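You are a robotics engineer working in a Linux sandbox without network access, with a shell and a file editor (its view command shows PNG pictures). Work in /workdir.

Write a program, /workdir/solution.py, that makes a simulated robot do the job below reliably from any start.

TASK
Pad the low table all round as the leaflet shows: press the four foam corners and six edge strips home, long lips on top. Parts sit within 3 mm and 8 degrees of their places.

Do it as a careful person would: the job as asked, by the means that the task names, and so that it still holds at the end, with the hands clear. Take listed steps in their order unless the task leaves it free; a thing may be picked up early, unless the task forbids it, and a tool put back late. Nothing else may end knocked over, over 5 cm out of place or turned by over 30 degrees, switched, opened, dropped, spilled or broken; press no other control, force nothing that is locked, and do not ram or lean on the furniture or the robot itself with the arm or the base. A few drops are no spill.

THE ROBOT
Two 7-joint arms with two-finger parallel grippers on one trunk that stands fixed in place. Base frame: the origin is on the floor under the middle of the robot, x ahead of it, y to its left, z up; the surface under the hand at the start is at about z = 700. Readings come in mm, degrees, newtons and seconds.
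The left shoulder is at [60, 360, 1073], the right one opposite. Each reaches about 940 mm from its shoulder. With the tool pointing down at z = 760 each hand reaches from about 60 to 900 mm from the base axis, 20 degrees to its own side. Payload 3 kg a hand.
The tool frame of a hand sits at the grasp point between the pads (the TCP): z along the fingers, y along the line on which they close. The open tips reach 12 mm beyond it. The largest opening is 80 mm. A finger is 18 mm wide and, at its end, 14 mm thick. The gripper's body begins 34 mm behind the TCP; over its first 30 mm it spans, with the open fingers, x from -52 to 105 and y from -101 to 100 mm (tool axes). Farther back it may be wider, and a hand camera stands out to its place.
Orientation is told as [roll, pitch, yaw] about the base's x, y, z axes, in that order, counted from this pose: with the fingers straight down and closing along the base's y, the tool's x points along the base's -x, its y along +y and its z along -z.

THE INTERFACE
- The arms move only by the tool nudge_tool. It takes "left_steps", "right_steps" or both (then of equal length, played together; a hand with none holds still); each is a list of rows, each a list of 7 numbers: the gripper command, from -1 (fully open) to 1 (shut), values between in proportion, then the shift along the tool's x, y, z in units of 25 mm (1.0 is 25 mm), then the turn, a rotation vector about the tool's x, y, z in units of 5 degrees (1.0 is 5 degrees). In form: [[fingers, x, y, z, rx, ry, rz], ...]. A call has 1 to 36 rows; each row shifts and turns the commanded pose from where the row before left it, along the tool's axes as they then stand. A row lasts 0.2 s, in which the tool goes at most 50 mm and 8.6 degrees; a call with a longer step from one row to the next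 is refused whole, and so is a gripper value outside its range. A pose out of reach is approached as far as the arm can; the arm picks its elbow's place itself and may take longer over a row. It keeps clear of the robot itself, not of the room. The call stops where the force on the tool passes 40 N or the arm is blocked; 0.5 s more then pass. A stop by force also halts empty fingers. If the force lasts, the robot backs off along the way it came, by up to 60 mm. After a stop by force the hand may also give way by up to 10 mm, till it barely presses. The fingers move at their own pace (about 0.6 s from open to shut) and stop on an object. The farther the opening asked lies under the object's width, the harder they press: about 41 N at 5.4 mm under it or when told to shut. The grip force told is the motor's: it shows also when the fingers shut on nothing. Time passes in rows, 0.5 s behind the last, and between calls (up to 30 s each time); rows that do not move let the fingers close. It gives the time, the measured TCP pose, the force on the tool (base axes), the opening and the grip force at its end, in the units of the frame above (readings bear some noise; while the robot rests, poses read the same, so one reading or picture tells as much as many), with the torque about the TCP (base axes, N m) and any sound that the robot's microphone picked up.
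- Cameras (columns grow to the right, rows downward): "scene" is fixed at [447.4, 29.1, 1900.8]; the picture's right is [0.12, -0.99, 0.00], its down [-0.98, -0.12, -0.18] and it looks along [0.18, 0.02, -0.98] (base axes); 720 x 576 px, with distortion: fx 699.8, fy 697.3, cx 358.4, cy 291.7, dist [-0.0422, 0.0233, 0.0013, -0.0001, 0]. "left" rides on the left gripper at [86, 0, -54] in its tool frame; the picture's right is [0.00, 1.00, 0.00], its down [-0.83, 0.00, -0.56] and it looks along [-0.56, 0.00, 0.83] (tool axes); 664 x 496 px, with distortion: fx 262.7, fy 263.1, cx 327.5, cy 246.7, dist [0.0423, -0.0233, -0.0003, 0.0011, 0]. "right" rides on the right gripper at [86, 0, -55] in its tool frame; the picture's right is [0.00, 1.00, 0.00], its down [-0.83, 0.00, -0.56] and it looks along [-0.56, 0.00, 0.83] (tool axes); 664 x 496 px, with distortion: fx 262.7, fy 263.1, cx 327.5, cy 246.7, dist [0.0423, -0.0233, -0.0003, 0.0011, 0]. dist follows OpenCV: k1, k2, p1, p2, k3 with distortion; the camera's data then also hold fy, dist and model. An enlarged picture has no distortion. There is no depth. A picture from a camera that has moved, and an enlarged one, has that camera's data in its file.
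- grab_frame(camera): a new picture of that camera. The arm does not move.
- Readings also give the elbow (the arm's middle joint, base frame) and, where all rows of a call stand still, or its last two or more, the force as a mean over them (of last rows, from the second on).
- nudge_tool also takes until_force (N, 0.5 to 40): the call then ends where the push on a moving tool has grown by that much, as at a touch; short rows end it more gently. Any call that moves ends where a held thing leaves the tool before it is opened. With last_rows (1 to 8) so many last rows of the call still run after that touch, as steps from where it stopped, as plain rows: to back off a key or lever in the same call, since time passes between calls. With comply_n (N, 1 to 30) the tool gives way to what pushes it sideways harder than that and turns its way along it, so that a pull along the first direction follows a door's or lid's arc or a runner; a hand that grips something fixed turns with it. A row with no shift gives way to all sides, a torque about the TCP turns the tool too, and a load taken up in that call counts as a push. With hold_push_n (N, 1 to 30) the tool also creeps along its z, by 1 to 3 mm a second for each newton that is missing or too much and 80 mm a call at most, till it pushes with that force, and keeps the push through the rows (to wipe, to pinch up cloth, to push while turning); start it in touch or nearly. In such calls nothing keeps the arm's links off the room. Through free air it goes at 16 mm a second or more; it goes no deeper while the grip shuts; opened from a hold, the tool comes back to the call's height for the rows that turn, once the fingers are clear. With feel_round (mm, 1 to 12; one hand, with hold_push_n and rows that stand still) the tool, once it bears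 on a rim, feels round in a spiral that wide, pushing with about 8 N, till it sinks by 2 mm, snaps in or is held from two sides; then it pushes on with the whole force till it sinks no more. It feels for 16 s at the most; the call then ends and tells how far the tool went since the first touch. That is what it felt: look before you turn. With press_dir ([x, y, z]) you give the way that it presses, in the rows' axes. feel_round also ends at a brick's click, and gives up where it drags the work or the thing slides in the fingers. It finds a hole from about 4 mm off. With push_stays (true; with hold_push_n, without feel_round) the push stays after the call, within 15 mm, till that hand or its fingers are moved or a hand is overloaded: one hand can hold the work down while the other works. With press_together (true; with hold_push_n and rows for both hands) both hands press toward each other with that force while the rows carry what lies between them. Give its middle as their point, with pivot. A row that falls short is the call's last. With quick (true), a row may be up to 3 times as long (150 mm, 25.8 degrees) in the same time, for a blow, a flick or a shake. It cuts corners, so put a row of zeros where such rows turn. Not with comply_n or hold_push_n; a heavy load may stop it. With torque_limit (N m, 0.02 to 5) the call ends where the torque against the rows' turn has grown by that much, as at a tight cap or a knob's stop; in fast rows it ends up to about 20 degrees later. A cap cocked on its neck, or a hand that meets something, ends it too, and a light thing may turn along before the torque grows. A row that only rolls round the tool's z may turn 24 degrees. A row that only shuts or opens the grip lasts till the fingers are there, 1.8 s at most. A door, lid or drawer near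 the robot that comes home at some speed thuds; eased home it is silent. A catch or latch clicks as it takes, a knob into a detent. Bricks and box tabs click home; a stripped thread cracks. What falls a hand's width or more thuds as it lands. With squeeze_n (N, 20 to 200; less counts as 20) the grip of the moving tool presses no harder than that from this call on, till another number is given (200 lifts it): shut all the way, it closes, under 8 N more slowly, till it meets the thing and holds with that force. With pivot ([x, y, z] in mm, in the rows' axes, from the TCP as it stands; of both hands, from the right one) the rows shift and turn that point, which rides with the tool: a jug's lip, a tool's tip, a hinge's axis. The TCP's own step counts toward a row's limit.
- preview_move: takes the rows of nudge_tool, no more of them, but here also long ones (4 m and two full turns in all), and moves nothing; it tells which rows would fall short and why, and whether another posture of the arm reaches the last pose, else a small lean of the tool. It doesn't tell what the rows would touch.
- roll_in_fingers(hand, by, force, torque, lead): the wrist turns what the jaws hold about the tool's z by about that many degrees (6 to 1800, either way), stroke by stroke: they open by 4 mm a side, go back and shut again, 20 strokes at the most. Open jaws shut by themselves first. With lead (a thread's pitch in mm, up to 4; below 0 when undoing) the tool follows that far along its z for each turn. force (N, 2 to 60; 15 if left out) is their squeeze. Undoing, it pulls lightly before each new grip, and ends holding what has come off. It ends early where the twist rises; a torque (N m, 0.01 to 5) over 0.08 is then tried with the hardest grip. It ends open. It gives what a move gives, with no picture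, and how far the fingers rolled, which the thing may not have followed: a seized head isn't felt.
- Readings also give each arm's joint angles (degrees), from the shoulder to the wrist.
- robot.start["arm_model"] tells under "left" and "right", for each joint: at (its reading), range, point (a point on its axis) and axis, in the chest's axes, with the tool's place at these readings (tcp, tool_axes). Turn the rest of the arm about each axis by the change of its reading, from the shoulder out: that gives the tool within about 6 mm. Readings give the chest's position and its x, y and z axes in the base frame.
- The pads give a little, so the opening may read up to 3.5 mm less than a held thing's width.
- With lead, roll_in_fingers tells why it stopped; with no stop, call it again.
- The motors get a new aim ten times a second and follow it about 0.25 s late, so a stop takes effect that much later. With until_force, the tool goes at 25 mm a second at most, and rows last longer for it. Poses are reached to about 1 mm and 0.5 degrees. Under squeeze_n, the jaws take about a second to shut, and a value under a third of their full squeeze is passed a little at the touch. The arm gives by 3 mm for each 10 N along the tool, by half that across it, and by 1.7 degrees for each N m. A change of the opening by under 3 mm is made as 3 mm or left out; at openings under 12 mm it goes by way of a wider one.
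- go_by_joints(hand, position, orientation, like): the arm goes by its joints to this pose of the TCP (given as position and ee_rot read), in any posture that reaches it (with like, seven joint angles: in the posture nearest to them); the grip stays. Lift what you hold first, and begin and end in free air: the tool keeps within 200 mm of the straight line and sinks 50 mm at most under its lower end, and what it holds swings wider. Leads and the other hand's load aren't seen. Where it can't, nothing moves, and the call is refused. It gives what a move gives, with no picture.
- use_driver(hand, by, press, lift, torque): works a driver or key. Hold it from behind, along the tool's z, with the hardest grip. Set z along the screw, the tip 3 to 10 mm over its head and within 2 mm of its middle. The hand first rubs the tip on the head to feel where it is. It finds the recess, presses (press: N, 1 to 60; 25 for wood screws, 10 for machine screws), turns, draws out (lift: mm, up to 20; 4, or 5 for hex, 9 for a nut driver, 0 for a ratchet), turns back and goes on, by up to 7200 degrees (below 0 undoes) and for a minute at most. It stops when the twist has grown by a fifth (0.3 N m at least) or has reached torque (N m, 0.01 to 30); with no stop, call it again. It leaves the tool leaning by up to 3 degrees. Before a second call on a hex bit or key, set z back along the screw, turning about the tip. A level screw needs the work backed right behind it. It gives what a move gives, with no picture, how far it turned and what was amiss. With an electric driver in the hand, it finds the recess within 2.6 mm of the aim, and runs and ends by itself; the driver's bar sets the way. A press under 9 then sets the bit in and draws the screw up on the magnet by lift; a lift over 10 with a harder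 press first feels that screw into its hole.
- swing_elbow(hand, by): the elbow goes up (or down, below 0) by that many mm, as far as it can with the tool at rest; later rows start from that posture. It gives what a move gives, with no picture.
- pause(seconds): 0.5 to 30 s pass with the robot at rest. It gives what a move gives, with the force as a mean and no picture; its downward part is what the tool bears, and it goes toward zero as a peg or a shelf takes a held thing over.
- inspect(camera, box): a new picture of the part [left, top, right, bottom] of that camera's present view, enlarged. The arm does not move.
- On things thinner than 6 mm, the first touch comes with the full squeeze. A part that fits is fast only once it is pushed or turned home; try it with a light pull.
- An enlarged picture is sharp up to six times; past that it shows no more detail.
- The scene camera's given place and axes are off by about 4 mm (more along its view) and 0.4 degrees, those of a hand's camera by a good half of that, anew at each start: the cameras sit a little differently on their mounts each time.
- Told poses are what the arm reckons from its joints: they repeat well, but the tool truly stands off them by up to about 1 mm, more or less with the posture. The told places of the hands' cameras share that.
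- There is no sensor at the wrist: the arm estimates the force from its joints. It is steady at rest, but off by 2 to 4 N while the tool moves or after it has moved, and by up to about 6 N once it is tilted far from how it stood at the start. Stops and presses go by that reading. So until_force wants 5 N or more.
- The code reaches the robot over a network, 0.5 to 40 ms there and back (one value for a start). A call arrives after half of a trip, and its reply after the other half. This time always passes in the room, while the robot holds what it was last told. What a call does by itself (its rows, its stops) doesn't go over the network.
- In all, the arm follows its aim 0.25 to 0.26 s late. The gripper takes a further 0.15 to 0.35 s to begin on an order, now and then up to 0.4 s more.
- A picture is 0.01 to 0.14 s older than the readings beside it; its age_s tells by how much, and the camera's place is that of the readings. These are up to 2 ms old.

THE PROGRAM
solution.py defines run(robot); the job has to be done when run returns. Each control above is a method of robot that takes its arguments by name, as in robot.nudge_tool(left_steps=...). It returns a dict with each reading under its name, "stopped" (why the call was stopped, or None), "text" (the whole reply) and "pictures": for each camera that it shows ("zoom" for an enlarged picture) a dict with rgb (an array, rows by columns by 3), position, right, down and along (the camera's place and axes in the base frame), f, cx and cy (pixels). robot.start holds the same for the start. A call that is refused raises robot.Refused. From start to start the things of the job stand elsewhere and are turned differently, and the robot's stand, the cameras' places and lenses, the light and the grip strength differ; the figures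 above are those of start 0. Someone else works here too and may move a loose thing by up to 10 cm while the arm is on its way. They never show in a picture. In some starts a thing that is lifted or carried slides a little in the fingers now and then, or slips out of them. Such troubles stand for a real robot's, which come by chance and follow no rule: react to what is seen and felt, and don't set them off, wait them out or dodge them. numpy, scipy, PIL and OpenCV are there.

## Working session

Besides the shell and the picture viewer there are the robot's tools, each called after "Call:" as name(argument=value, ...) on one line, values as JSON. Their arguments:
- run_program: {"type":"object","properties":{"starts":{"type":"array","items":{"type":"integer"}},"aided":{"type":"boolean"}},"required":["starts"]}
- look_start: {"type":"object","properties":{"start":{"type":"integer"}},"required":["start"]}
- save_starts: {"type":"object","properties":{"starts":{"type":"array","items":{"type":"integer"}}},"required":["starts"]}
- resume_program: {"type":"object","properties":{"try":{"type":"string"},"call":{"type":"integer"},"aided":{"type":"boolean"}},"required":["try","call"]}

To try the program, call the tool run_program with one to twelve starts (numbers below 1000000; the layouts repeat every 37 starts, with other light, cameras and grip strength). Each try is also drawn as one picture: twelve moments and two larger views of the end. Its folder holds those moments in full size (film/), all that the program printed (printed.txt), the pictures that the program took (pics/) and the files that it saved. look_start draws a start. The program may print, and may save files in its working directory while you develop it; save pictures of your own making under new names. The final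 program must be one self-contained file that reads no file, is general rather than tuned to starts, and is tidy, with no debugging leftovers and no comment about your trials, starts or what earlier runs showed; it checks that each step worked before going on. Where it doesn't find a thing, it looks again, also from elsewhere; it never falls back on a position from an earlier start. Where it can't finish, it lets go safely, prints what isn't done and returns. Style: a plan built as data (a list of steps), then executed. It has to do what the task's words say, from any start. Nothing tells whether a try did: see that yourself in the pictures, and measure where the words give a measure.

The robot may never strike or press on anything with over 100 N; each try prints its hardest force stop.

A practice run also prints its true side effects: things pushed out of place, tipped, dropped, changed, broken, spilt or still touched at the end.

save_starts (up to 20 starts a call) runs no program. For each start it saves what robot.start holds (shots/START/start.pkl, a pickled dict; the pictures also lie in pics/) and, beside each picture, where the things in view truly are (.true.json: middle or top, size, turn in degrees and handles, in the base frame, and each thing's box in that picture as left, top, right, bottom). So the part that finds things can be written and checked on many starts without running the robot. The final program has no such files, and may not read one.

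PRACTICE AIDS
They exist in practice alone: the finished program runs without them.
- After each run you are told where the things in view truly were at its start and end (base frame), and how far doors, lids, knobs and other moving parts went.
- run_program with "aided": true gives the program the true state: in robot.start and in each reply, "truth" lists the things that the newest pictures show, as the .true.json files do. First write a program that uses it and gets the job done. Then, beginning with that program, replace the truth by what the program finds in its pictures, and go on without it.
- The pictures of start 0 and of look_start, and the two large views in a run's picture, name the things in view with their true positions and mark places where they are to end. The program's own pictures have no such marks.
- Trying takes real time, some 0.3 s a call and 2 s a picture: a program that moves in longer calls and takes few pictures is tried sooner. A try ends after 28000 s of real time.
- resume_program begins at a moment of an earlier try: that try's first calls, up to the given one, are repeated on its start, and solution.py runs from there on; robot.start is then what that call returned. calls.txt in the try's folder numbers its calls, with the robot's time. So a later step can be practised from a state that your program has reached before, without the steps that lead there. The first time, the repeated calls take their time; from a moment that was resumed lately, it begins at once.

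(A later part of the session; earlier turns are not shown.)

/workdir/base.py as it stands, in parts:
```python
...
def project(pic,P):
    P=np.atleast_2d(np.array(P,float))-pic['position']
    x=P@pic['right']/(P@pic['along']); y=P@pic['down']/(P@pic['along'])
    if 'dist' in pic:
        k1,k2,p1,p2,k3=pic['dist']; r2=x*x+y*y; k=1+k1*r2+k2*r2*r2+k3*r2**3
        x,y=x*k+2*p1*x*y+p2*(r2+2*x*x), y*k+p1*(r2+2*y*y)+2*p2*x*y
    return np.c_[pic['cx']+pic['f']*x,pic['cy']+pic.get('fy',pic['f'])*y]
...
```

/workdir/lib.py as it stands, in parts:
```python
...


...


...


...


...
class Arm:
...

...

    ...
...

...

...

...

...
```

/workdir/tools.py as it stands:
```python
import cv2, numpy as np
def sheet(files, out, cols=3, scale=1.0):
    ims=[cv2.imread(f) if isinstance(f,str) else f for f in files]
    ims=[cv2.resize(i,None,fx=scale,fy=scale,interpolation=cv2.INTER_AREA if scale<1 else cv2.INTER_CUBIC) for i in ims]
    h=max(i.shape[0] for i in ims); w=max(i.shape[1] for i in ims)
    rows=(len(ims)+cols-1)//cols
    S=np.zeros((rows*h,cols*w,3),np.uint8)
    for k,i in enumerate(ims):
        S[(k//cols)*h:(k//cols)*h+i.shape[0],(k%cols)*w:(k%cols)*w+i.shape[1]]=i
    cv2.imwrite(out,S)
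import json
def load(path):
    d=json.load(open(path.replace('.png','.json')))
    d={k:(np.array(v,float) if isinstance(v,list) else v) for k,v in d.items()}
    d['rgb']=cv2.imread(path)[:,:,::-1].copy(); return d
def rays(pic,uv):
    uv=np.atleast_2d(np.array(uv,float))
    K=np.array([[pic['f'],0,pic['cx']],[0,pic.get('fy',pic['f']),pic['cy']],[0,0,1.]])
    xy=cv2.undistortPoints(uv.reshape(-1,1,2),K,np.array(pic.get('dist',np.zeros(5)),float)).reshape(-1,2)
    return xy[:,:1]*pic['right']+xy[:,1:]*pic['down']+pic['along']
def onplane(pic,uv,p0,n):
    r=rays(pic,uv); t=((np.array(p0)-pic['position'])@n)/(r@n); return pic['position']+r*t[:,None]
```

```bash
cd /workdir; cat runs/011*/log.txt | sort -k2,2 -k8,8 -k4,4n -k6,6n
```

```text
l across tau 0 h 5.5 (+0.4) 4 | 31.4 0.0N [3 0 1] t104 | 31.4 0.0N [ 27  -1 -29] t26 | 31.4 0.0N [ 26  -1 -28] t26
r across tau 0 h 5.5 (+0.3) 4 | 29.3 1.3N [1 0 1] t102 | 32.2 0.2N [ 22   0 -26] t26 | 32.2 0.1N [ 23  -1 -25] t26
r across tau 0 h 7.0 (+5.9) 4 | 33.4 0.1N [-2  0  0] t90 | 30.4 0.1N [  3   2 -48] t90 | 30.4 0.1N [  3   3 -47] t90
l across tau 10 h 7.0 (+0.5) 4 | 29.8 3.1N [1 0 3] t91 | 29.8 2.8N [1 0 3] t91 | 29.8 3.2N [0 0 3] t91
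l across tau 20 h 4.0 (-0.2) 4 | 24.0 10.2N [0 0 1] t99 | 30.6 3.0N [0 0 0] t98 | 30.5 2.5N [0 0 0] t98
r across tau 20 h 4.0 (+0.2) 4 | 31.1 2.7N [0 0 1] t92 | 31.1 3.6N [1 0 0] t92 | 31.1 3.2N [1 0 0] t92
l across tau 20 h 5.5 (-0.2) 4 | 31.2 1.9N [ 0  0 -1] t90 | 31.2 3.1N [ 0  0 -1] t90 | 31.2 2.6N [ 0  0 -1] t90
l across tau 20 h 5.5 (-0.2) 4 | 31.4 2.8N [1 0 0] t90 | 31.4 3.3N [1 0 0] t90 | 31.4 2.5N [0 0 0] t90
r across tau 20 h 7.0 (+0.0) 4 | 31.1 2.4N [0 0 0] t90 | 31.1 2.7N [0 0 0] t90 | 31.1 2.5N [0 0 0] t90
l across tau 0 h 4.0 (+0.3) 6 | 27.5 2.9N [0 0 0] t92 | 27.5 3.6N [0 0 0] t92 | 27.5 2.9N [ 0  0 -1] t92
r across tau 0 h 5.5 (+0.0) 6 | 29.0 0.1N [ 3 -1  2] t105 | 29.0 0.2N [ 26   0 -28] t26 | 29.0 0.0N [ 26   0 -27] t26
r across tau 0 h 7.0 (+10.3) 6 | 30.0 0.1N [0 0 1] t90 | 30.0 0.0N [ 20   3 -45] t90 | 30.0 0.0N [ 20   2 -45] t90
l across tau 10 h 4.0 (-0.2) 6 | 28.6 2.1N [0 1 0] t99 | 28.6 0.1N [ -8   1 -20] t146 | 28.6 0.1N [-27   0 -20] t152
r across tau 10 h 4.0 (-0.9) 6 | 29.5 0.3N [2 0 1] t97 | 28.8 0.0N [ 10  -1 -21] t89 | 28.8 0.0N [ 10  -2 -19] t90
r across tau 20 h 4.0 (-0.1) 6 | 28.8 4.7N [1 1 0] t92 | 28.8 4.3N [0 0 1] t92 | 28.8 4.3N [0 0 1] t92
l across tau 20 h 5.5 (-0.0) 6 | 28.9 3.7N [-1 -1  2] t96 | 28.9 3.8N [-1  0  3] t96 | 28.9 3.5N [0 0 2] t96
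r across tau 20 h 5.5 (+0.4) 6 | 29.4 7.2N [0 0 0] t89 | 28.7 0.1N [ 1  1 -6] t91 | 28.7 0.1N [ 1  1 -6] t91
l across tau 20 h 7.0 (+0.2) 6 | 28.9 3.4N [ 1 -1  0] t89 | 28.9 3.7N [2 0 0] t89 | 28.9 3.7N [1 0 0] t89
l across tau 20 h 7.0 (-0.0) 6 | 23.0 15.4N [0 0 0] t90 | 28.6 0.2N [  1   0 -24] t90 | 28.6 0.0N [  1   0 -23] t90
l across tau 0 h 4.0 (+0.3) hard | 19.1 16.4N [1 0 0] t100 | 0.0 0.2N [ 19   0 -22] t172 | 0.0 0.2N [ 19   0 -22] t172
r across tau 0 h 4.0 (+0.2) hard | 20.5 15.1N [-1  1  0] t96 | 15.7 16.6N [3 1 0] t121 | 0.0 31.6N [ 21  -2 -19] t176
r across tau 0 h 4.0 (+0.4) hard | 20.6 15.0N [ 1 -1  1] t95 | 19.8 17.0N [0 0 1] t95 | 19.8 17.2N [0 0 0] t95
l across tau 0 h 5.5 (+0.0) hard | 24.5 4.8N [1 0 0] t102 | 2.4 0.0N [ 22   1 -20] t175 | 2.4 0.0N [ 22   1 -20] t175
l across tau 0 h 5.5 (-0.4) hard | 19.3 16.6N [ 1  0 -1] t103 | 12.9 18.9N [ 4  0 -3] t130 | 12.6 17.3N [ 4  0 -3] t130
r across tau 0 h 7.0 (-0.2) hard | 26.1 8.0N [1 0 0] t101 | 9.4 0.1N [-16   0 -20] t176 | 9.4 0.1N [-16   0 -20] t176
r across tau 10 h 5.5 (+4.8) hard | 21.1 17.8N [ 1 -1  5] t94 | 21.0 17.3N [1 0 5] t94 | 21.0 17.4N [ 1 -1  5] t94
r across tau 10 h 7.0 (+0.6) hard | 21.6 15.5N [-1 -1  0] t91 | 20.9 16.8N [-1 -1  0] t91 | 20.9 17.5N [ 0 -1  0] t91
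l across tau 20 h 7.0 (-0.1) hard | 28.6 13.5N [0 0 0] t91 | 23.2 18.2N [ 0 -1  1] t89 | 23.0 17.3N [ 0 -1  0] t89
l end tau 0 h 6 (+0.0) 4 | 61.6 0.4N [ 0  0 -1] t90 | 61.5 0.8N [-1 -1 -1] t90 | 61.5 1.6N [-1 -1 -1] t90
r end tau 0 h 6 (+0.3) 4 | 61.2 1.6N [-1 -1  0] t90 | 60.8 0.1N [  0   0 -20] t90 | 60.8 0.0N [  0   0 -19] t90
l end tau 0 h 8 (+0.3) 4 | 62.0 1.2N [-2 -1  0] t90 | 61.6 0.1N [-2 -1 -7] t90 | 61.6 0.1N [-2 -1 -7] t90
l end tau 0 h 8 (-0.4) 4 | 62.0 0.2N [-1 -2 -3] t90 | 62.0 0.0N [ -1  -1 -24] t90 | 62.0 0.2N [ -2  -1 -23] t90
l end tau 6 h 8 (+0.3) 4 | 61.2 2.2N [0 0 0] t90 | 61.2 2.2N [0 0 0] t90 | 61.2 1.7N [0 0 0] t90
l end tau 6 h 8 (-0.2) 4 | 62.4 4.3N [-1 -1  0] t90 | 61.6 2.4N [ 0 -1  0] t90 | 61.6 2.4N [ 0 -1  0] t90
l end tau 6 h 8 (-0.4) 4 | 61.6 1.7N [0 0 1] t90 | 61.6 1.1N [0 0 0] t90 | 61.6 1.7N [0 0 0] t90
r end tau 6 h 8 (-0.1) 4 | 62.0 3.6N [0 0 0] t90 | 61.5 1.4N [0 0 0] t90 | 61.5 1.4N [0 0 0] t90
r end tau 12 h 6 (+0.0) 4 | 60.5 2.8N [-1 -1  1] t90 | 60.5 2.0N [ 0 -1  1] t90 | 60.5 1.9N [0 0 0] t90
r end tau 12 h 6 (+0.2) 4 | 62.0 4.7N [-1 -1  1] t90 | 61.2 1.5N [0 0 0] t90 | 61.2 1.5N [0 0 0] t90
l end tau 12 h 8 (-0.4) 4 | 61.2 2.0N [0 0 1] t90 | 61.0 2.0N [0 0 0] t90 | 61.1 1.2N [0 1 0] t90
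r end tau 12 h 8 (+0.1) 4 | 62.7 1.9N [-1  0  1] t90 | 62.4 1.4N [-1 -1  0] t90 | 62.4 1.8N [-2 -1  0] t90
r end tau 0 h 6 (-0.1) 6 | 60.4 4.4N [-1 -1 -2] t90 | 59.5 0.0N [  1   1 -20] t90 | 59.5 0.0N [  1   1 -20] t90
l end tau 0 h 8 (+0.4) 6 | 59.2 2.3N [-1 -1  0] t90 | 58.7 0.1N [  0   0 -20] t90 | 58.7 0.1N [  0   0 -18] t90
r end tau 0 h 8 (+0.1) 6 | 59.8 3.6N [-1 -1  0] t90 | 59.2 1.0N [-1 -1 -1] t91 | 59.2 1.0N [-1 -1 -1] t91
r end tau 0 h 8 (-0.4) 6 | 59.7 0.3N [-1 -2 -3] t89 | 59.7 0.1N [  0  -2 -24] t90 | 59.7 0.0N [ -1  -1 -23] t90
r end tau 6 h 8 (-0.3) 6 | 60.5 2.6N [ 1 -1  0] t90 | 60.1 1.7N [0 0 0] t90 | 60.1 1.4N [-1 -1  0] t90
r end tau 12 h 6 (-0.3) 6 | 57.7 4.5N [-1 -1  0] t90 | 60.5 0.1N [  1   1 -20] t90 | 60.5 0.0N [  1   1 -19] t90
l end tau 12 h 8 (+0.2) 6 | 61.0 3.8N [-1  0  1] t90 | 60.5 2.2N [0 0 0] t90 | 60.5 2.4N [0 0 0] t90
r end tau 12 h 8 (+0.8) 6 | 60.5 3.2N [-1  0  1] t90 | 60.1 2.4N [-2  1  0] t90 | 60.1 2.4N [-2  1  0] t90
l end tau 0 h 6 (+0.1) hard | 49.6 13.0N [ 0 -1 -1] t90 | 32.2 0.1N [ -4  -5 -13] t110 | 32.2 0.1N [ -4  -5 -13] t110
l end tau 0 h 6 (+0.2) hard | 54.3 13.3N [-1 -1  0] t90 | 21.3 7.9N [ -3  -4 -18] t120 | 21.3 7.9N [ -3  -4 -18] t120
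l end tau 0 h 6 (-0.3) hard | 56.0 9.9N [-1 -1 -1] t90 | 33.7 0.2N [ -7  -8 -13] t102 | 33.7 0.2N [ -7  -8 -13] t102
l end tau 0 h 8 (+0.1) hard | 49.1 15.5N [-3 -2 -3] t94 | 33.1 1.8N [-6 -9 -9] t106 | 33.1 1.8N [-6 -9 -9] t106
l end tau 0 h 8 (+0.5) hard | 57.7 8.3N [-2 -2 -1] t90 | 36.3 0.1N [ -2  -2 -19] t90 | 36.3 0.1N [ -2  -2 -19] t90
l end tau 0 h 8 (-0.4) hard | 42.9 15.8N [ 1  2 -2] t91 | 35.5 16.7N [ 2  2 -4] t99 | 0.0 33.0N [-29 -29 -20] t90
r end tau 0 h 8 (-0.4) hard | 56.8 8.3N [-1 -1 -1] t91 | 37.1 0.0N [ -6  -7 -13] t98 | 37.1 0.0N [ -6  -7 -13] t98
l end tau 6 h 8 (+0.2) hard | 56.9 15.9N [-1 -1  1] t90 | 49.1 12.4N [-1  0  1] t89 | 42.7 16.9N [-1 -1  1] t88
l end tau 6 h 8 (-0.1) hard | 50.3 10.1N [0 0 0] t89 | 44.5 17.4N [-1 -1  2] t89 | 42.1 18.0N [-1 -1  1] t88
r end tau 6 h 8 (+0.4) hard | 56.9 16.0N [-1 -1  1] t90 | 46.4 13.9N [ 0 -1  2] t89 | 42.6 17.3N [0 0 2] t89
r end tau 6 h 8 (-0.0) hard | 57.5 8.4N [-1 -1  1] t90 | 49.8 15.5N [-1 -1  2] t89 | 42.7 17.3N [-1 -1  2] t89
r end tau 6 h 8 (-0.5) hard | 60.6 7.6N [-1 -1  1] t90 | 52.0 11.9N [-1 -2  1] t89 | 42.6 18.0N [-1 -1  1] t88
r end tau 12 h 6 (-0.1) hard | 61.2 8.7N [-1  0  0] t90 | 50.8 16.9N [-1  0  0] t90 | 42.8 17.6N [-1  0  0] t90
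r end tau 12 h 6 (-0.2) hard | 60.9 7.3N [ 0 -1  0] t90 | 50.4 15.5N [0 0 0] t90 | 42.8 17.6N [ 0 -1 -1] t90
l end tau 12 h 8 (+0.4) hard | 51.1 9.4N [-1 -1  0] t90 | 45.2 17.3N [-1  0  0] t91 | 42.5 17.8N [-1  0  1] t90
r end tau 12 h 8 (-0.3) hard | 58.2 6.8N [-1  0  0] t90 | 48.4 17.0N [0 0 0] t90 | 42.8 18.0N [0 0 1] t90
```

```bash
cd /workdir; mkdir -p src; cat > src/a_geometry.py <<'EOF'
"""Pads a low table with four foam corners and six foam edge strips.

Lengths are in mm, angles in degrees, forces in N; poses are 4 x 4 matrices.
A guard's frame has its origin in the middle of its bounding box, x towards
the mouth of its slot and z towards its long lip.  The table's frame lies in
the middle of its top, x along the long sides and z up.
"""
import itertools
from dataclasses import dataclass, field

import cv2
import numpy as np
from scipy.spatial.transform import Rotation

UP = np.array([0.0, 0.0, 1.0])


# ---------------------------------------------------------------- poses

def shift(x=0.0, y=0.0, z=0.0):
    pose = np.eye(4)
    pose[:3, 3] = x, y, z
    return pose


def turn(axis, degrees):
    if isinstance(axis, str):
        axis = np.eye(3)["xyz".index(axis)]
    pose = np.eye(4)
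    pose[:3, :3] = Rotation.from_rotvec(np.radians(degrees) * unit(axis)).as_matrix()
    return pose


def twist(step):
    """The pose of a shift (mm) followed by a rotation vector (radians)."""
    pose = shift(*step[:3])
    pose[:3, :3] = Rotation.from_rotvec(step[3:6]).as_matrix()
    return pose


def untwist(pose):
    return np.r_[pose[:3, 3], Rotation.from_matrix(pose[:3, :3]).as_rotvec()]


def inverse(pose):
    back = np.eye(4)
    back[:3, :3] = pose[:3, :3].T
    back[:3, 3] = -pose[:3, :3].T @ pose[:3, 3]
    return back


def apply(pose, points):
    return np.asarray(points, float) @ pose[:3, :3].T + pose[:3, 3]


def unit(vector):
    vector = np.asarray(vector, float)
    return vector / np.maximum(np.linalg.norm(vector, axis=-1, keepdims=True), 1e-9)


def gap(a, b):
    """How far two poses lie apart, in mm and in degrees."""
    step = untwist(inverse(a) @ b)
    return np.linalg.norm(step[:3]), np.degrees(np.linalg.norm(step[3:]))


def heading(vector):
    return np.degrees(np.arctan2(vector[1], vector[0]))


def wrap(degrees):
    return (degrees + 180.0) % 360.0 - 180.0


FINGERS_DOWN = turn("y", 180)
EOF
cat > src/b_arms.py <<'EOF'


# ---------------------------------------------------------------- the arms and what they may hit

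FINGERTIP = 12.0


def box_points(low, high, spacing):
    """Points spread over the faces of a box."""
    axes = [np.linspace(a, b, int(np.ceil((b - a) / spacing)) + 1) for a, b in zip(low, high)]
    grid = np.array(list(itertools.product(*axes)))
    return grid[(np.isclose(grid, low) | np.isclose(grid, high)).any(axis=1)]


def beads(start, end, radius):
    """Spheres (x, y, z, radius) along a line."""
    count = int(np.ceil(np.linalg.norm(np.subtract(end, start)) / (0.7 * radius))) + 1
    return np.c_[np.linspace(start, end, count), np.full(count, radius)]


def hand_shell():
    """Points on the gripper's body and on its camera, in the tool frame."""
    return np.vstack([box_points((-14, -102, -60), (14, 102, -34), 15),
                      box_points((-31, -102, -100), (31, 102, -60), 21),
                      box_points((-52, -16, -100), (-31, 16, -50), 17),
                      box_points((68, -16, -76), (105, 16, -34), 15),
                      box_points((31, -10, -115), (70, 10, -65), 20)])


def finger_shell(opening):
    """Points on both fingers, in the tool frame."""
    half = opening / 2
    finger = np.vstack([box_points((-9, half, -6), (9, half + 14, FINGERTIP), 9),
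                        box_points((-10, half + 8, -34), (10, half + 26, -20), 10)])
    return np.vstack([finger, finger * (1, -1, 1)])


HAND_SHELL = hand_shell()
HAND_BEADS = np.vstack([beads((0, -76, -67), (0, 76, -67), 40), beads((-30, 0, -75), (-30, 0, -76), 30),
                        beads((86, 0, -54), (45, 0, -100), 27), beads((0, -18, -12), (0, 18, -12), 28),
                        beads((0, 0, -125), (0, 0, -255), 52)])


class Arm:
    """Kinematics and a bead model of one arm; the methods take many postures at once."""

    def __init__(self, start, name):
        model = start["arm_model"][name]
        chest = shift(*start["chest position"])
        chest[:3, :3] = np.array(start["chest axes"]).T
        self.side = 1 if name == "left" else -1
        self.zero = np.radians(model["at"])
        self.low, self.high = np.radians(model["range"]).T
        self.points = apply(chest, model["point"])
        self.axes = unit(np.array(model["axis"]) @ chest[:3, :3].T)
        self.tool = shift(*model["tcp"])
        self.tool[:3, :3] = Rotation.from_matrix(np.array(model["tool_axes"]).T).as_matrix()
        self.tool = chest @ self.tool
        self.links, self.beads = self.make_beads()

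    def make_beads(self):
        shoulder, _, upper, elbow, wrist, _, _ = self.points
        forearm = unit(self.axes[4] * np.sign(self.axes[4] @ (wrist - elbow)))
        inward = -self.side * self.axes[5]
        flange = apply(self.tool, (0, 0, -207))
        grip = turn("z", 45 * self.side)
        handle = beads(apply(grip, (40, 0, -125)), apply(grip, (75, 0, -125)), 30)
        hand = np.vstack([HAND_BEADS, handle])
        groups = [(2, beads(shoulder, upper, 68)),
                  (3, beads(elbow - 50 * self.axes[3], elbow + 50 * self.axes[3], 66)),
                  (4, beads(wrist - 340 * forearm, wrist - 210 * forearm, 62)),
                  (4, beads(wrist - 190 * forearm + 45 * inward, wrist - 60 * forearm + 88 * inward, 40)),
                  (4, beads(wrist + 75 * inward, wrist + 10 * inward, 56)),
                  (5, beads(wrist, flange, 56)),
                  (6, np.c_[apply(self.tool, hand[:, :3]), hand[:, 3]])]
        return np.concatenate([[link] * len(group) for link, group in groups]), np.vstack([g for _, g in groups])

    def frames(self, joints):
        """How each link has moved from the model's posture."""
        turned = np.atleast_2d(joints) - self.zero
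        steps = np.zeros(turned.shape + (4, 4))
        rotations = Rotation.from_rotvec((turned[..., None] * self.axes).reshape(-1, 3)).as_matrix()
        steps[..., :3, :3] = rotations.reshape(turned.shape + (3, 3))
        steps[..., :3, 3] = self.points - np.einsum("njab,jb->nja", steps[..., :3, :3], self.points)
        steps[..., 3, 3] = 1
        for joint in range(1, 7):
            steps[:, joint] = steps[:, joint - 1] @ steps[:, joint]
        return steps

    def spheres(self, joints):
        frames = self.frames(joints)[:, self.links]
        return np.einsum("nbij,bj->nbi", frames[..., :3, :3], self.beads[:, :3]) + frames[..., :3, 3]

    def solve(self, poses, joints, rounds=25):
        """Postures near the given ones for these tool poses, and whether they get there."""
        poses = np.asarray(poses).reshape(-1, 4, 4)
        joints = np.array(np.broadcast_to(joints, (len(poses), 7)))
        for _ in range(rounds):
            frames = self.frames(joints)
            tools = frames[:, 6] @ self.tool
            spin = Rotation.from_matrix(poses[:, :3, :3] @ tools[:, :3, :3].transpose(0, 2, 1)).as_rotvec()
            error = np.c_[(poses[:, :3, 3] - tools[:, :3, 3]) / 300, spin]
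            axes = np.einsum("njab,jb->nja", frames[..., :3, :3], self.axes)
            points = np.einsum("njab,jb->nja", frames[..., :3, :3], self.points) + frames[..., :3, 3]
            columns = np.concatenate([np.cross(axes, tools[:, None, :3, 3] - points) / 300, axes], axis=2)
            jacobian = columns.transpose(0, 2, 1)
            back = columns @ np.linalg.inv(jacobian @ columns + 1e-3 * np.eye(6))
            pull = 0.2 * self.comfort(joints)
            step = pull + np.einsum("nij,nj->ni", back, error - np.einsum("nij,nj->ni", jacobian, pull))
            step /= np.maximum(1, np.abs(step).max(axis=1, keepdims=True) / 0.4)
            joints = np.clip(joints + step, self.low, self.high)
        return joints, np.linalg.norm(error, axis=1) < 0.008

    def comfort(self, joints):
        """The way in which the arm would like its joints to go: elbow up, away from the stops."""
        margin = np.radians(15)
        pull = np.maximum(self.low + margin - joints, 0) - np.maximum(joints - self.high + margin, 0)
        pull[:, 2] -= joints[:, 2]
        return 2 * pull

    def slack(self, joints):
        """The least room that any joint has left, in degrees."""
        return np.degrees(np.minimum(joints - self.low, self.high - joints).min(axis=-1))
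EOF
cat src/a_geometry.py src/b_arms.py > lib.py
cat > t1.py <<'EOF'
from lib import *
from tools import *
import pickle
from base import project
ims=[]
for i in (9,27,17,8):
    s=pickle.load(open(f'shots/{i}/start.pkl','rb')); pic=s['pictures']['scene']; im=pic['rgb'][:,:,::-1].copy()
    im=cv2.resize(im,None,fx=1.3,fy=1.3,interpolation=cv2.INTER_CUBIC)
    for n in ('left','right'):
        a=Arm(s,n); S=a.spheres(np.radians(s[n+'_joint angles']))[0]
        uv=project(pic,S)*1.3; z=(S-pic['position'])@pic['along']
        m=np.zeros(im.shape[:2],np.uint8)
        for (u,v),zz,r in zip(uv,z,a.beads[:,3]):
            if zz>100: cv2.circle(m,(int(u),int(v)),int(1.3*pic['f']*r/zz),255,-1)
        cv2.drawContours(im,cv2.findContours(m,cv2.RETR_LIST,cv2.CHAIN_APPROX_NONE)[0],-1,(0,0,255),1)
        for u,v in project(pic,apply(a.tool,np.vstack([HAND_SHELL,finger_shell(80)])))*1.3: cv2.circle(im,(int(u),int(v)),0,(0,200,0),-1)
    ims.append(im)
sheet(ims,'pics/a.png',2)
EOF
python3 t1.py
```

```text
(no output)
```

View /workdir/pics/a.png

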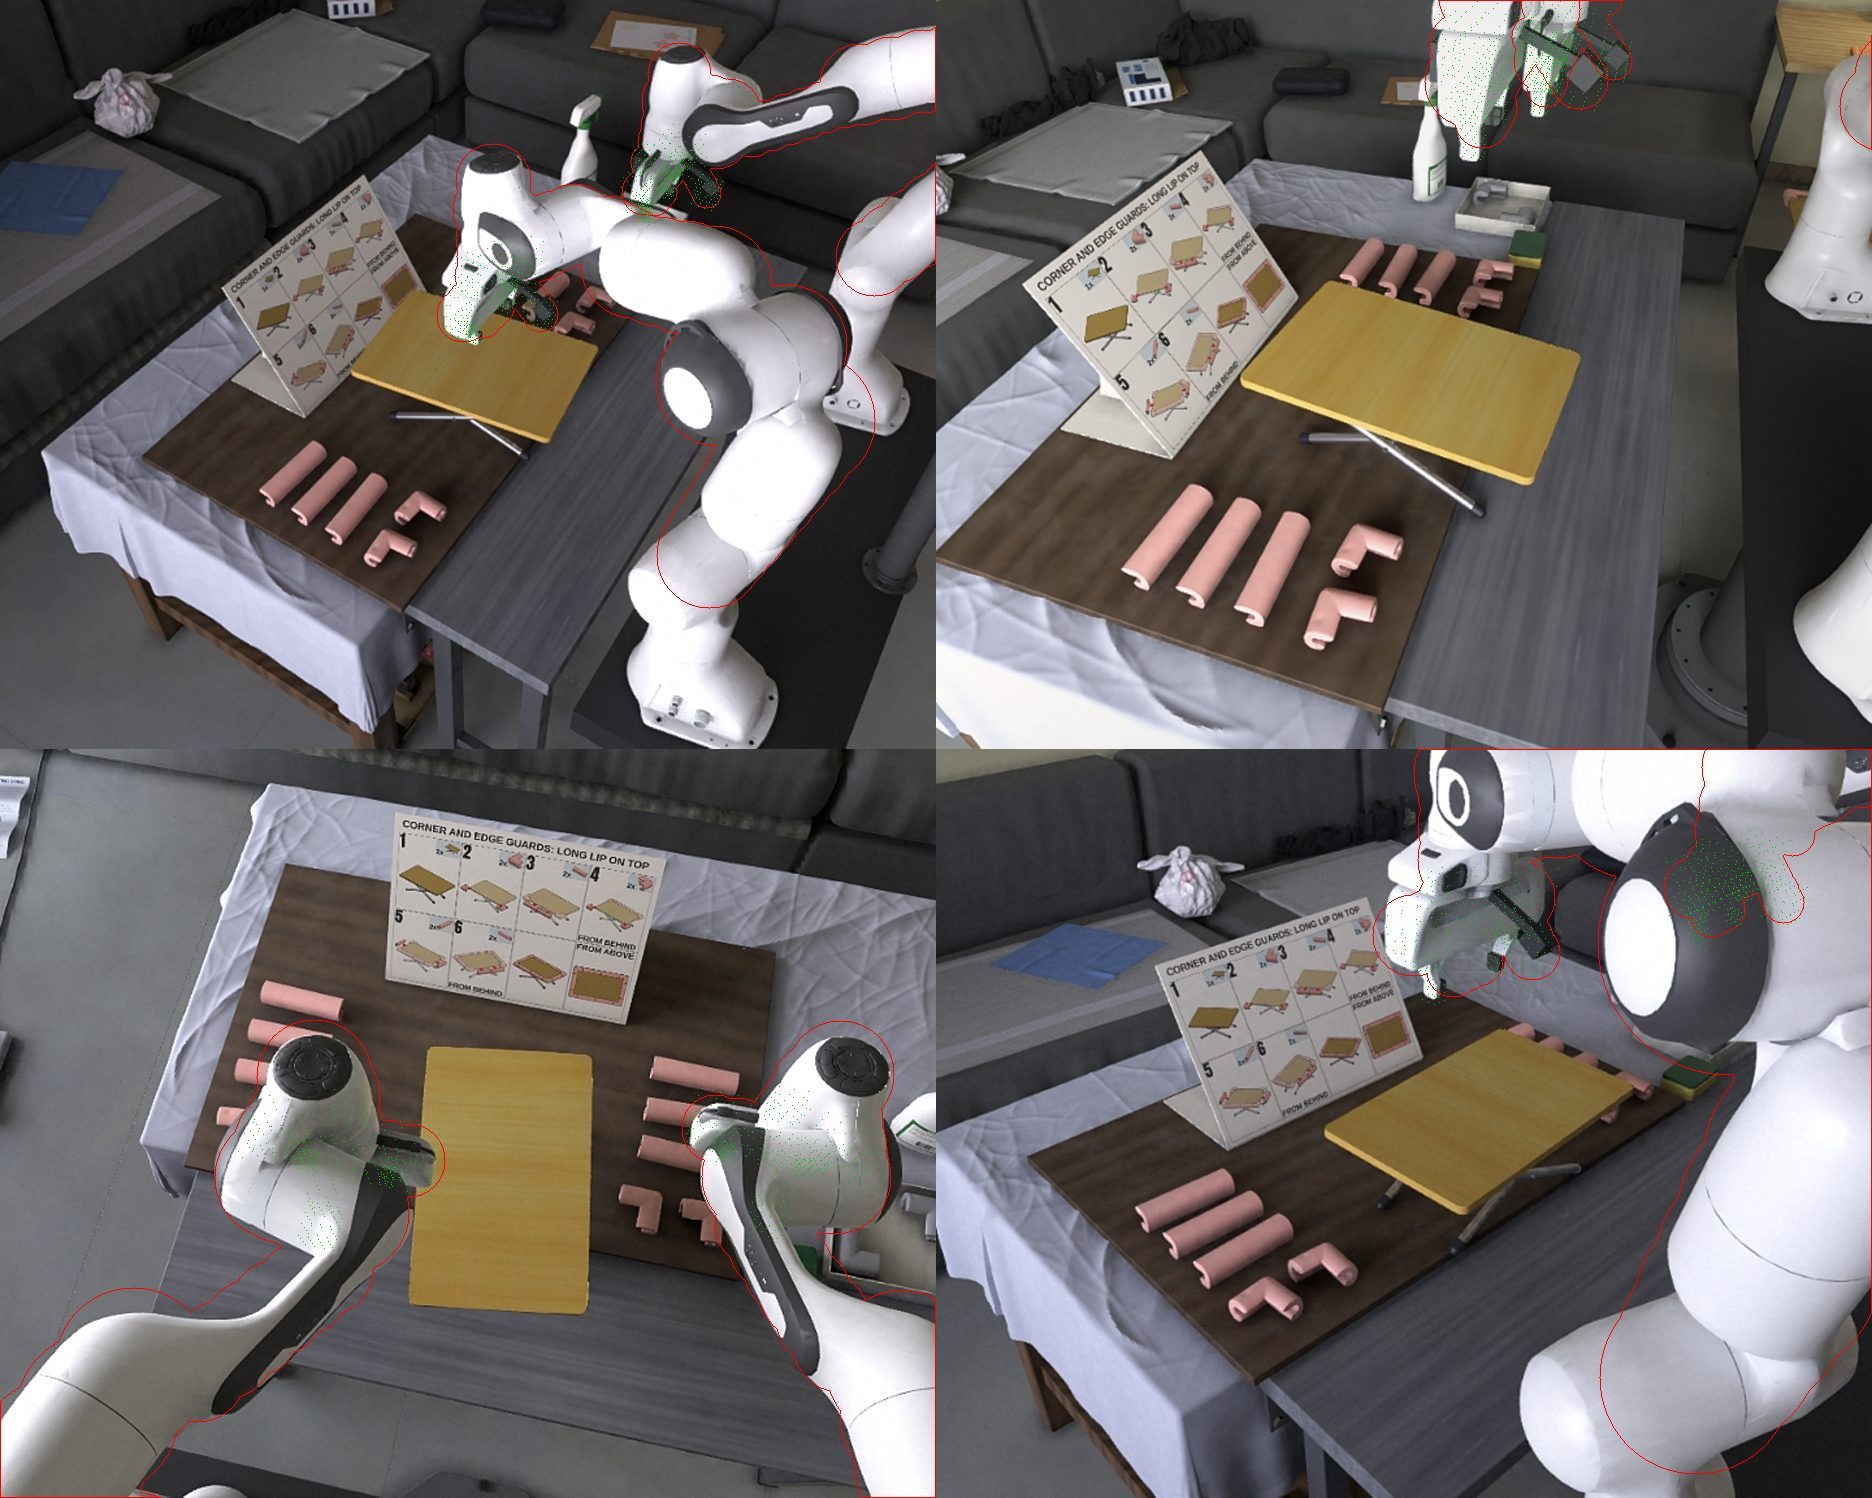

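```bash
cd /workdir; ls; ls src runs; cat base.py; cat body.py; cat show.sh
```

```text
base.py
body.py
lib.py
pics
runs
shots
show.sh
solution.py
src
start0
t1.py
tools.py
runs:
003_start0
004_start0
005_start36
006_start36
007_start36
008_start0
009_start0
010_start110
010_start147
010_start184
010_start221
010_start258
010_start73
011_start0
011_start37
011_start74

src:
a_geometry.py
b_arms.py
import numpy as np, cv2, pickle
from scipy.spatial.transform import Rotation as Rot
R0=np.diag([-1.,1.,-1.])
def rot_of(e): return Rot.from_euler('xyz',e,degrees=True).as_matrix()@R0
def eul_of(R): return Rot.from_matrix(R@R0).as_euler('xyz',degrees=True)
def rz(a): return Rot.from_euler('z',a,degrees=True).as_matrix()
class Bot:
    def __init__(s,robot):
        s.r=robot; s.last=robot.start; s.g={h:1-s.last[h+'_opening']/40 for h in ('left','right')}; s.cmd={h:s.pose(h) for h in s.g}
    def pose(s,h): return np.array(s.last[h+'_position'],float),rot_of(s.last[h+'_ee_rot'])
    def rows(s,h,targets,step=40,turn=8):
        p,R=s.cmd[h]; rows=[]
        for q,Q in targets:
            q=np.array(q,float)
            rv=Rot.from_matrix(R.T@Q).as_rotvec()
            n=int(max(1,np.ceil(np.linalg.norm(q-p)/step),np.ceil(np.degrees(np.linalg.norm(rv))/turn)))
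            d=(q-p)/n; dR=Rot.from_rotvec(rv/n).as_matrix()
            for i in range(n):
                rows.append([min(1,max(-1,s.g[h])),*(R.T@d/25),*(np.degrees(rv)/n/5)])
                R=R@dR
            p=q
        return [[float(x) for x in r] for r in rows]
    def move(s,h,targets,step=40,turn=8,**kw):
        rows=s.rows(h,targets,step,turn)
        for i in range(0,len(rows),36):
            s.last=s.r.nudge_tool(**{h+'_steps':rows[i:i+36]},**kw)
            if s.last['stopped']: print('STOP',s.last['stopped']); break
        s.cmd[h]=s.pose(h) if s.last['stopped'] else (np.array(targets[-1][0],float),targets[-1][1])
        return s.last
    def grip(s,h,g,**kw):
        s.g[h]=g
        s.last=s.r.nudge_tool(**{h+'_steps':[[g,0,0,0,0,0,0]]},**kw); return s.last
def project(pic,P):
    P=np.atleast_2d(np.array(P,float))-pic['position']
    x=P@pic['right']/(P@pic['along']); y=P@pic['down']/(P@pic['along'])
    if 'dist' in pic:
        k1,k2,p1,p2,k3=pic['dist']; r2=x*x+y*y; k=1+k1*r2+k2*r2*r2+k3*r2**3
        x,y=x*k+2*p1*x*y+p2*(r2+2*x*x), y*k+p1*(r2+2*y*y)+2*p2*x*y
    return np.c_[pic['cx']+pic['f']*x,pic['cy']+pic.get('fy',pic['f'])*y]
def zoom_at(robot,cam,P,half=55,pic=None):
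    pic=pic or robot.grab_frame(camera=cam)['pictures'][cam]
    u,v=project(pic,P)[0]
    return robot.inspect(camera=cam,box=[int(u-half),int(v-half*.75),int(u+half),int(v+half*.75)])['pictures']['zoom']
def gcmd(mm): return 1-mm/40
def near(truth,name,p):
    c=[t for t in truth if name in t['name']]
    return min(c,key=lambda t:np.linalg.norm(np.array(t['centre'][:len(p)])-p)) if c else None
def brief(t): return None if t is None else (t['centre'],t.get('yaw'),t.get('tilt'),t.get('foot_top_z'))
def look_pose(cam,target,roll=0):
    cam=np.array(cam,float); d=np.array(target,float)-cam
    yaw=np.degrees(np.arctan2(d[1],d[0])); el=np.degrees(np.arctan2(d[2],np.hypot(d[0],d[1])))
    Q=rot_of([0,-(el+56)-roll,yaw]); return cam-Q@np.array([86,0,-54.]),Q
def extra(r):
    return [l for l in r['text'].split('\n') if not l.startswith(('time','left_','right_','chest','left joints','right joints'))]
def rel(r,name,seat):
    t=near(r['truth'],name,seat); tb=near(r['truth'],'table',seat)
    if t is None or tb is None: return None
    v=rz(-tb['yaw'])@(np.array(t['centre'])-tb['centre'])
    return np.round(v,1).tolist(),t.get('yaw'),t['tilt'],'T',tb['centre'],tb['yaw'],tb['tilt']
def grasp(kind,tau,flip,w,h=7.0,u0=None):
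    t=np.radians(tau); c=np.array([np.cos(t),0,np.sin(t)]); z=np.array([np.sin(t),0,-np.cos(t)])
    y=c*flip; G=np.c_[np.cross(y,z),y,z]
    mid=np.array([-6.8,0,5.]) if kind=='corner' else np.array([0,0,5.])
    # slide along the finger direction until the lip-side tip is at height h
    k=(h-(mid[2]+w/2*c[2]))/z[2]
    return mid+(k-12)*z,G
def settle(b,h,p,Q,n=3):
    errs=[]
    for i in range(n):
        m,M=b.pose(h); e=p-m; errs.append(np.round(e,1).tolist())
        if np.abs(e).max()<0.45: break
        b.move(h,[(b.cmd[h][0]+e*0.8,b.cmd[h][1])])
    return errs
def grasp2(kind,mode,tau,flip,w,h):
    t=np.radians(tau); c=np.array([np.cos(t),0,np.sin(t)]); z=np.array([np.sin(t),0,-np.cos(t)])
    y=c*flip; G=np.c_[np.cross(y,z),y,z]
    mid=np.array([0,0,5.]); k=(h-(mid[2]+w/2*c[2]))/z[2]; p=mid+(k-12)*z
    if kind=='strip': return p,G
    if mode=='diag': return p+[-6.8,0,0],G
    A=rz(45); O=np.array([-37.7,0,0])
    if mode=='end': return O+A@(p+[33,-20,0]),A@G
    if mode=='leg': return O+A@(p+[17,-52,0]),A@G
def run(robot):
    b=Bot(robot); log=open('log.txt','w')
    rng=np.random.default_rng(int(robot.start['pictures']['scene']['rgb'].sum()))
    parts=[('right','corner',[617,-304]),('right','corner',[617,-206]),('right','strip',[711,-255]),('right','strip',[783,-255]),('right','strip',[855,-255]),
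           ('left','corner',[616,449]),('left','corner',[618,355]),('left','strip',[711,415]),('left','strip',[783,415]),('left','strip',[855,415])]
    T=robot.start['truth']
    for hand,kind,at in parts:
      c=near(T,kind,at)
      for rep in range(3):
        if c is None or c['tilt']!=90 or abs(c['centre'][2]-732)>1: break
        a=c['yaw']+90 if kind=='corner' else (c['yaw']+90+90)%180-90
        Rp=rz(a); mode='across'; hard=rng.random()<0.4
        if kind=='corner':
            mode='end'; W=66; tau=rng.choice([0,6,12]); h=rng.choice([6,8]); flip=1 if hand=='right' else -1; w0=78
            if hand=='left': flip=-1; 
        else:
            W=35; tau=rng.choice([0,10,20]); h=rng.choice([4,5.5,7]); flip=-1 if hand=='right' else 1; w0=48
        w=W-(14 if hard else rng.choice([4,6]))
        t,G=grasp2(kind,mode,tau,flip,w,h); g=np.array(c['centre'])+Rp@t; Q=Rp@G
        b.g[hand]=gcmd(w0)
        up=200 if rep==0 else 60
        r=b.move(hand,[(b.cmd[hand][0]+[0,0,0.1],b.cmd[hand][1]),(g+[0,0,up],Q),(g+[0,0,25],Q)])
        if r['stopped']: return
        r=b.move(hand,[(g,Q)],step=5,until_force=10)
        if r['stopped']: b.move(hand,[(g+[0,0,60],Q)]); break
        e=settle(b,hand,g,Q); m0=b.pose(hand)[0]
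        def rep_():
            n=near(r['truth'],kind,at)
            return f"{r[hand+'_opening']:.1f} {r[hand+'_gripper_force']:.1f}N {np.round(Rp.T@(np.array(n['centre'])-c['centre']-(r[hand+'_position']-m0))).astype(int)} t{n['tilt']}"
        if hard: r=b.grip(hand,1,squeeze_n=20)
        else: r=b.grip(hand,gcmd(w))
        s1=rep_()
        r=b.move(hand,[(g+[0,0,20],Q)],step=10); s2=rep_()
        if not r['stopped']:
            r=b.move(hand,[(g+[0,0,60],Q),(g+[0,0,40],Q),(g+[0,0,60],Q),(g+[0,0,20],Q)]); r=b.last=robot.pause(seconds=8); r=b.move(hand,[(g+[0,0,19],Q)])
        s3=rep_()
        print(hand[0],mode,'tau',tau,'h',h,'(%+.1f)'%(m0[2]-g[2]),'hard' if hard else W-w,'|',s1,'|',s2,'|',s3,file=log,flush=True)
        r=b.move(hand,[(g+[0,0,1],Q)],step=5,until_force=8)
        r=b.grip(hand,gcmd(w0))
        r=b.move(hand,[(b.cmd[hand][0]+[0,0,60],Q)])
        c=near(r['truth'],kind,at)
      r=b.move(hand,[(b.cmd[hand][0]+[0,0,150],b.cmd[hand][1])])
#!/bin/bash
# usage: show.sh cols scale [skip]
R=$(ls -d runs/* | tail -1); echo $R; cut -c1-300 $R/printed.txt | grep -v -E "joint angles|elbow|chest" | tail -${N:-60}
python3 -c "
from tools import *
import glob
f=sorted(glob.glob('$R/pics/*.png'))[${3:-3}:]
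print(len(f))
if f: sheet(f,'pics/a.png',$1,$2)
"
```

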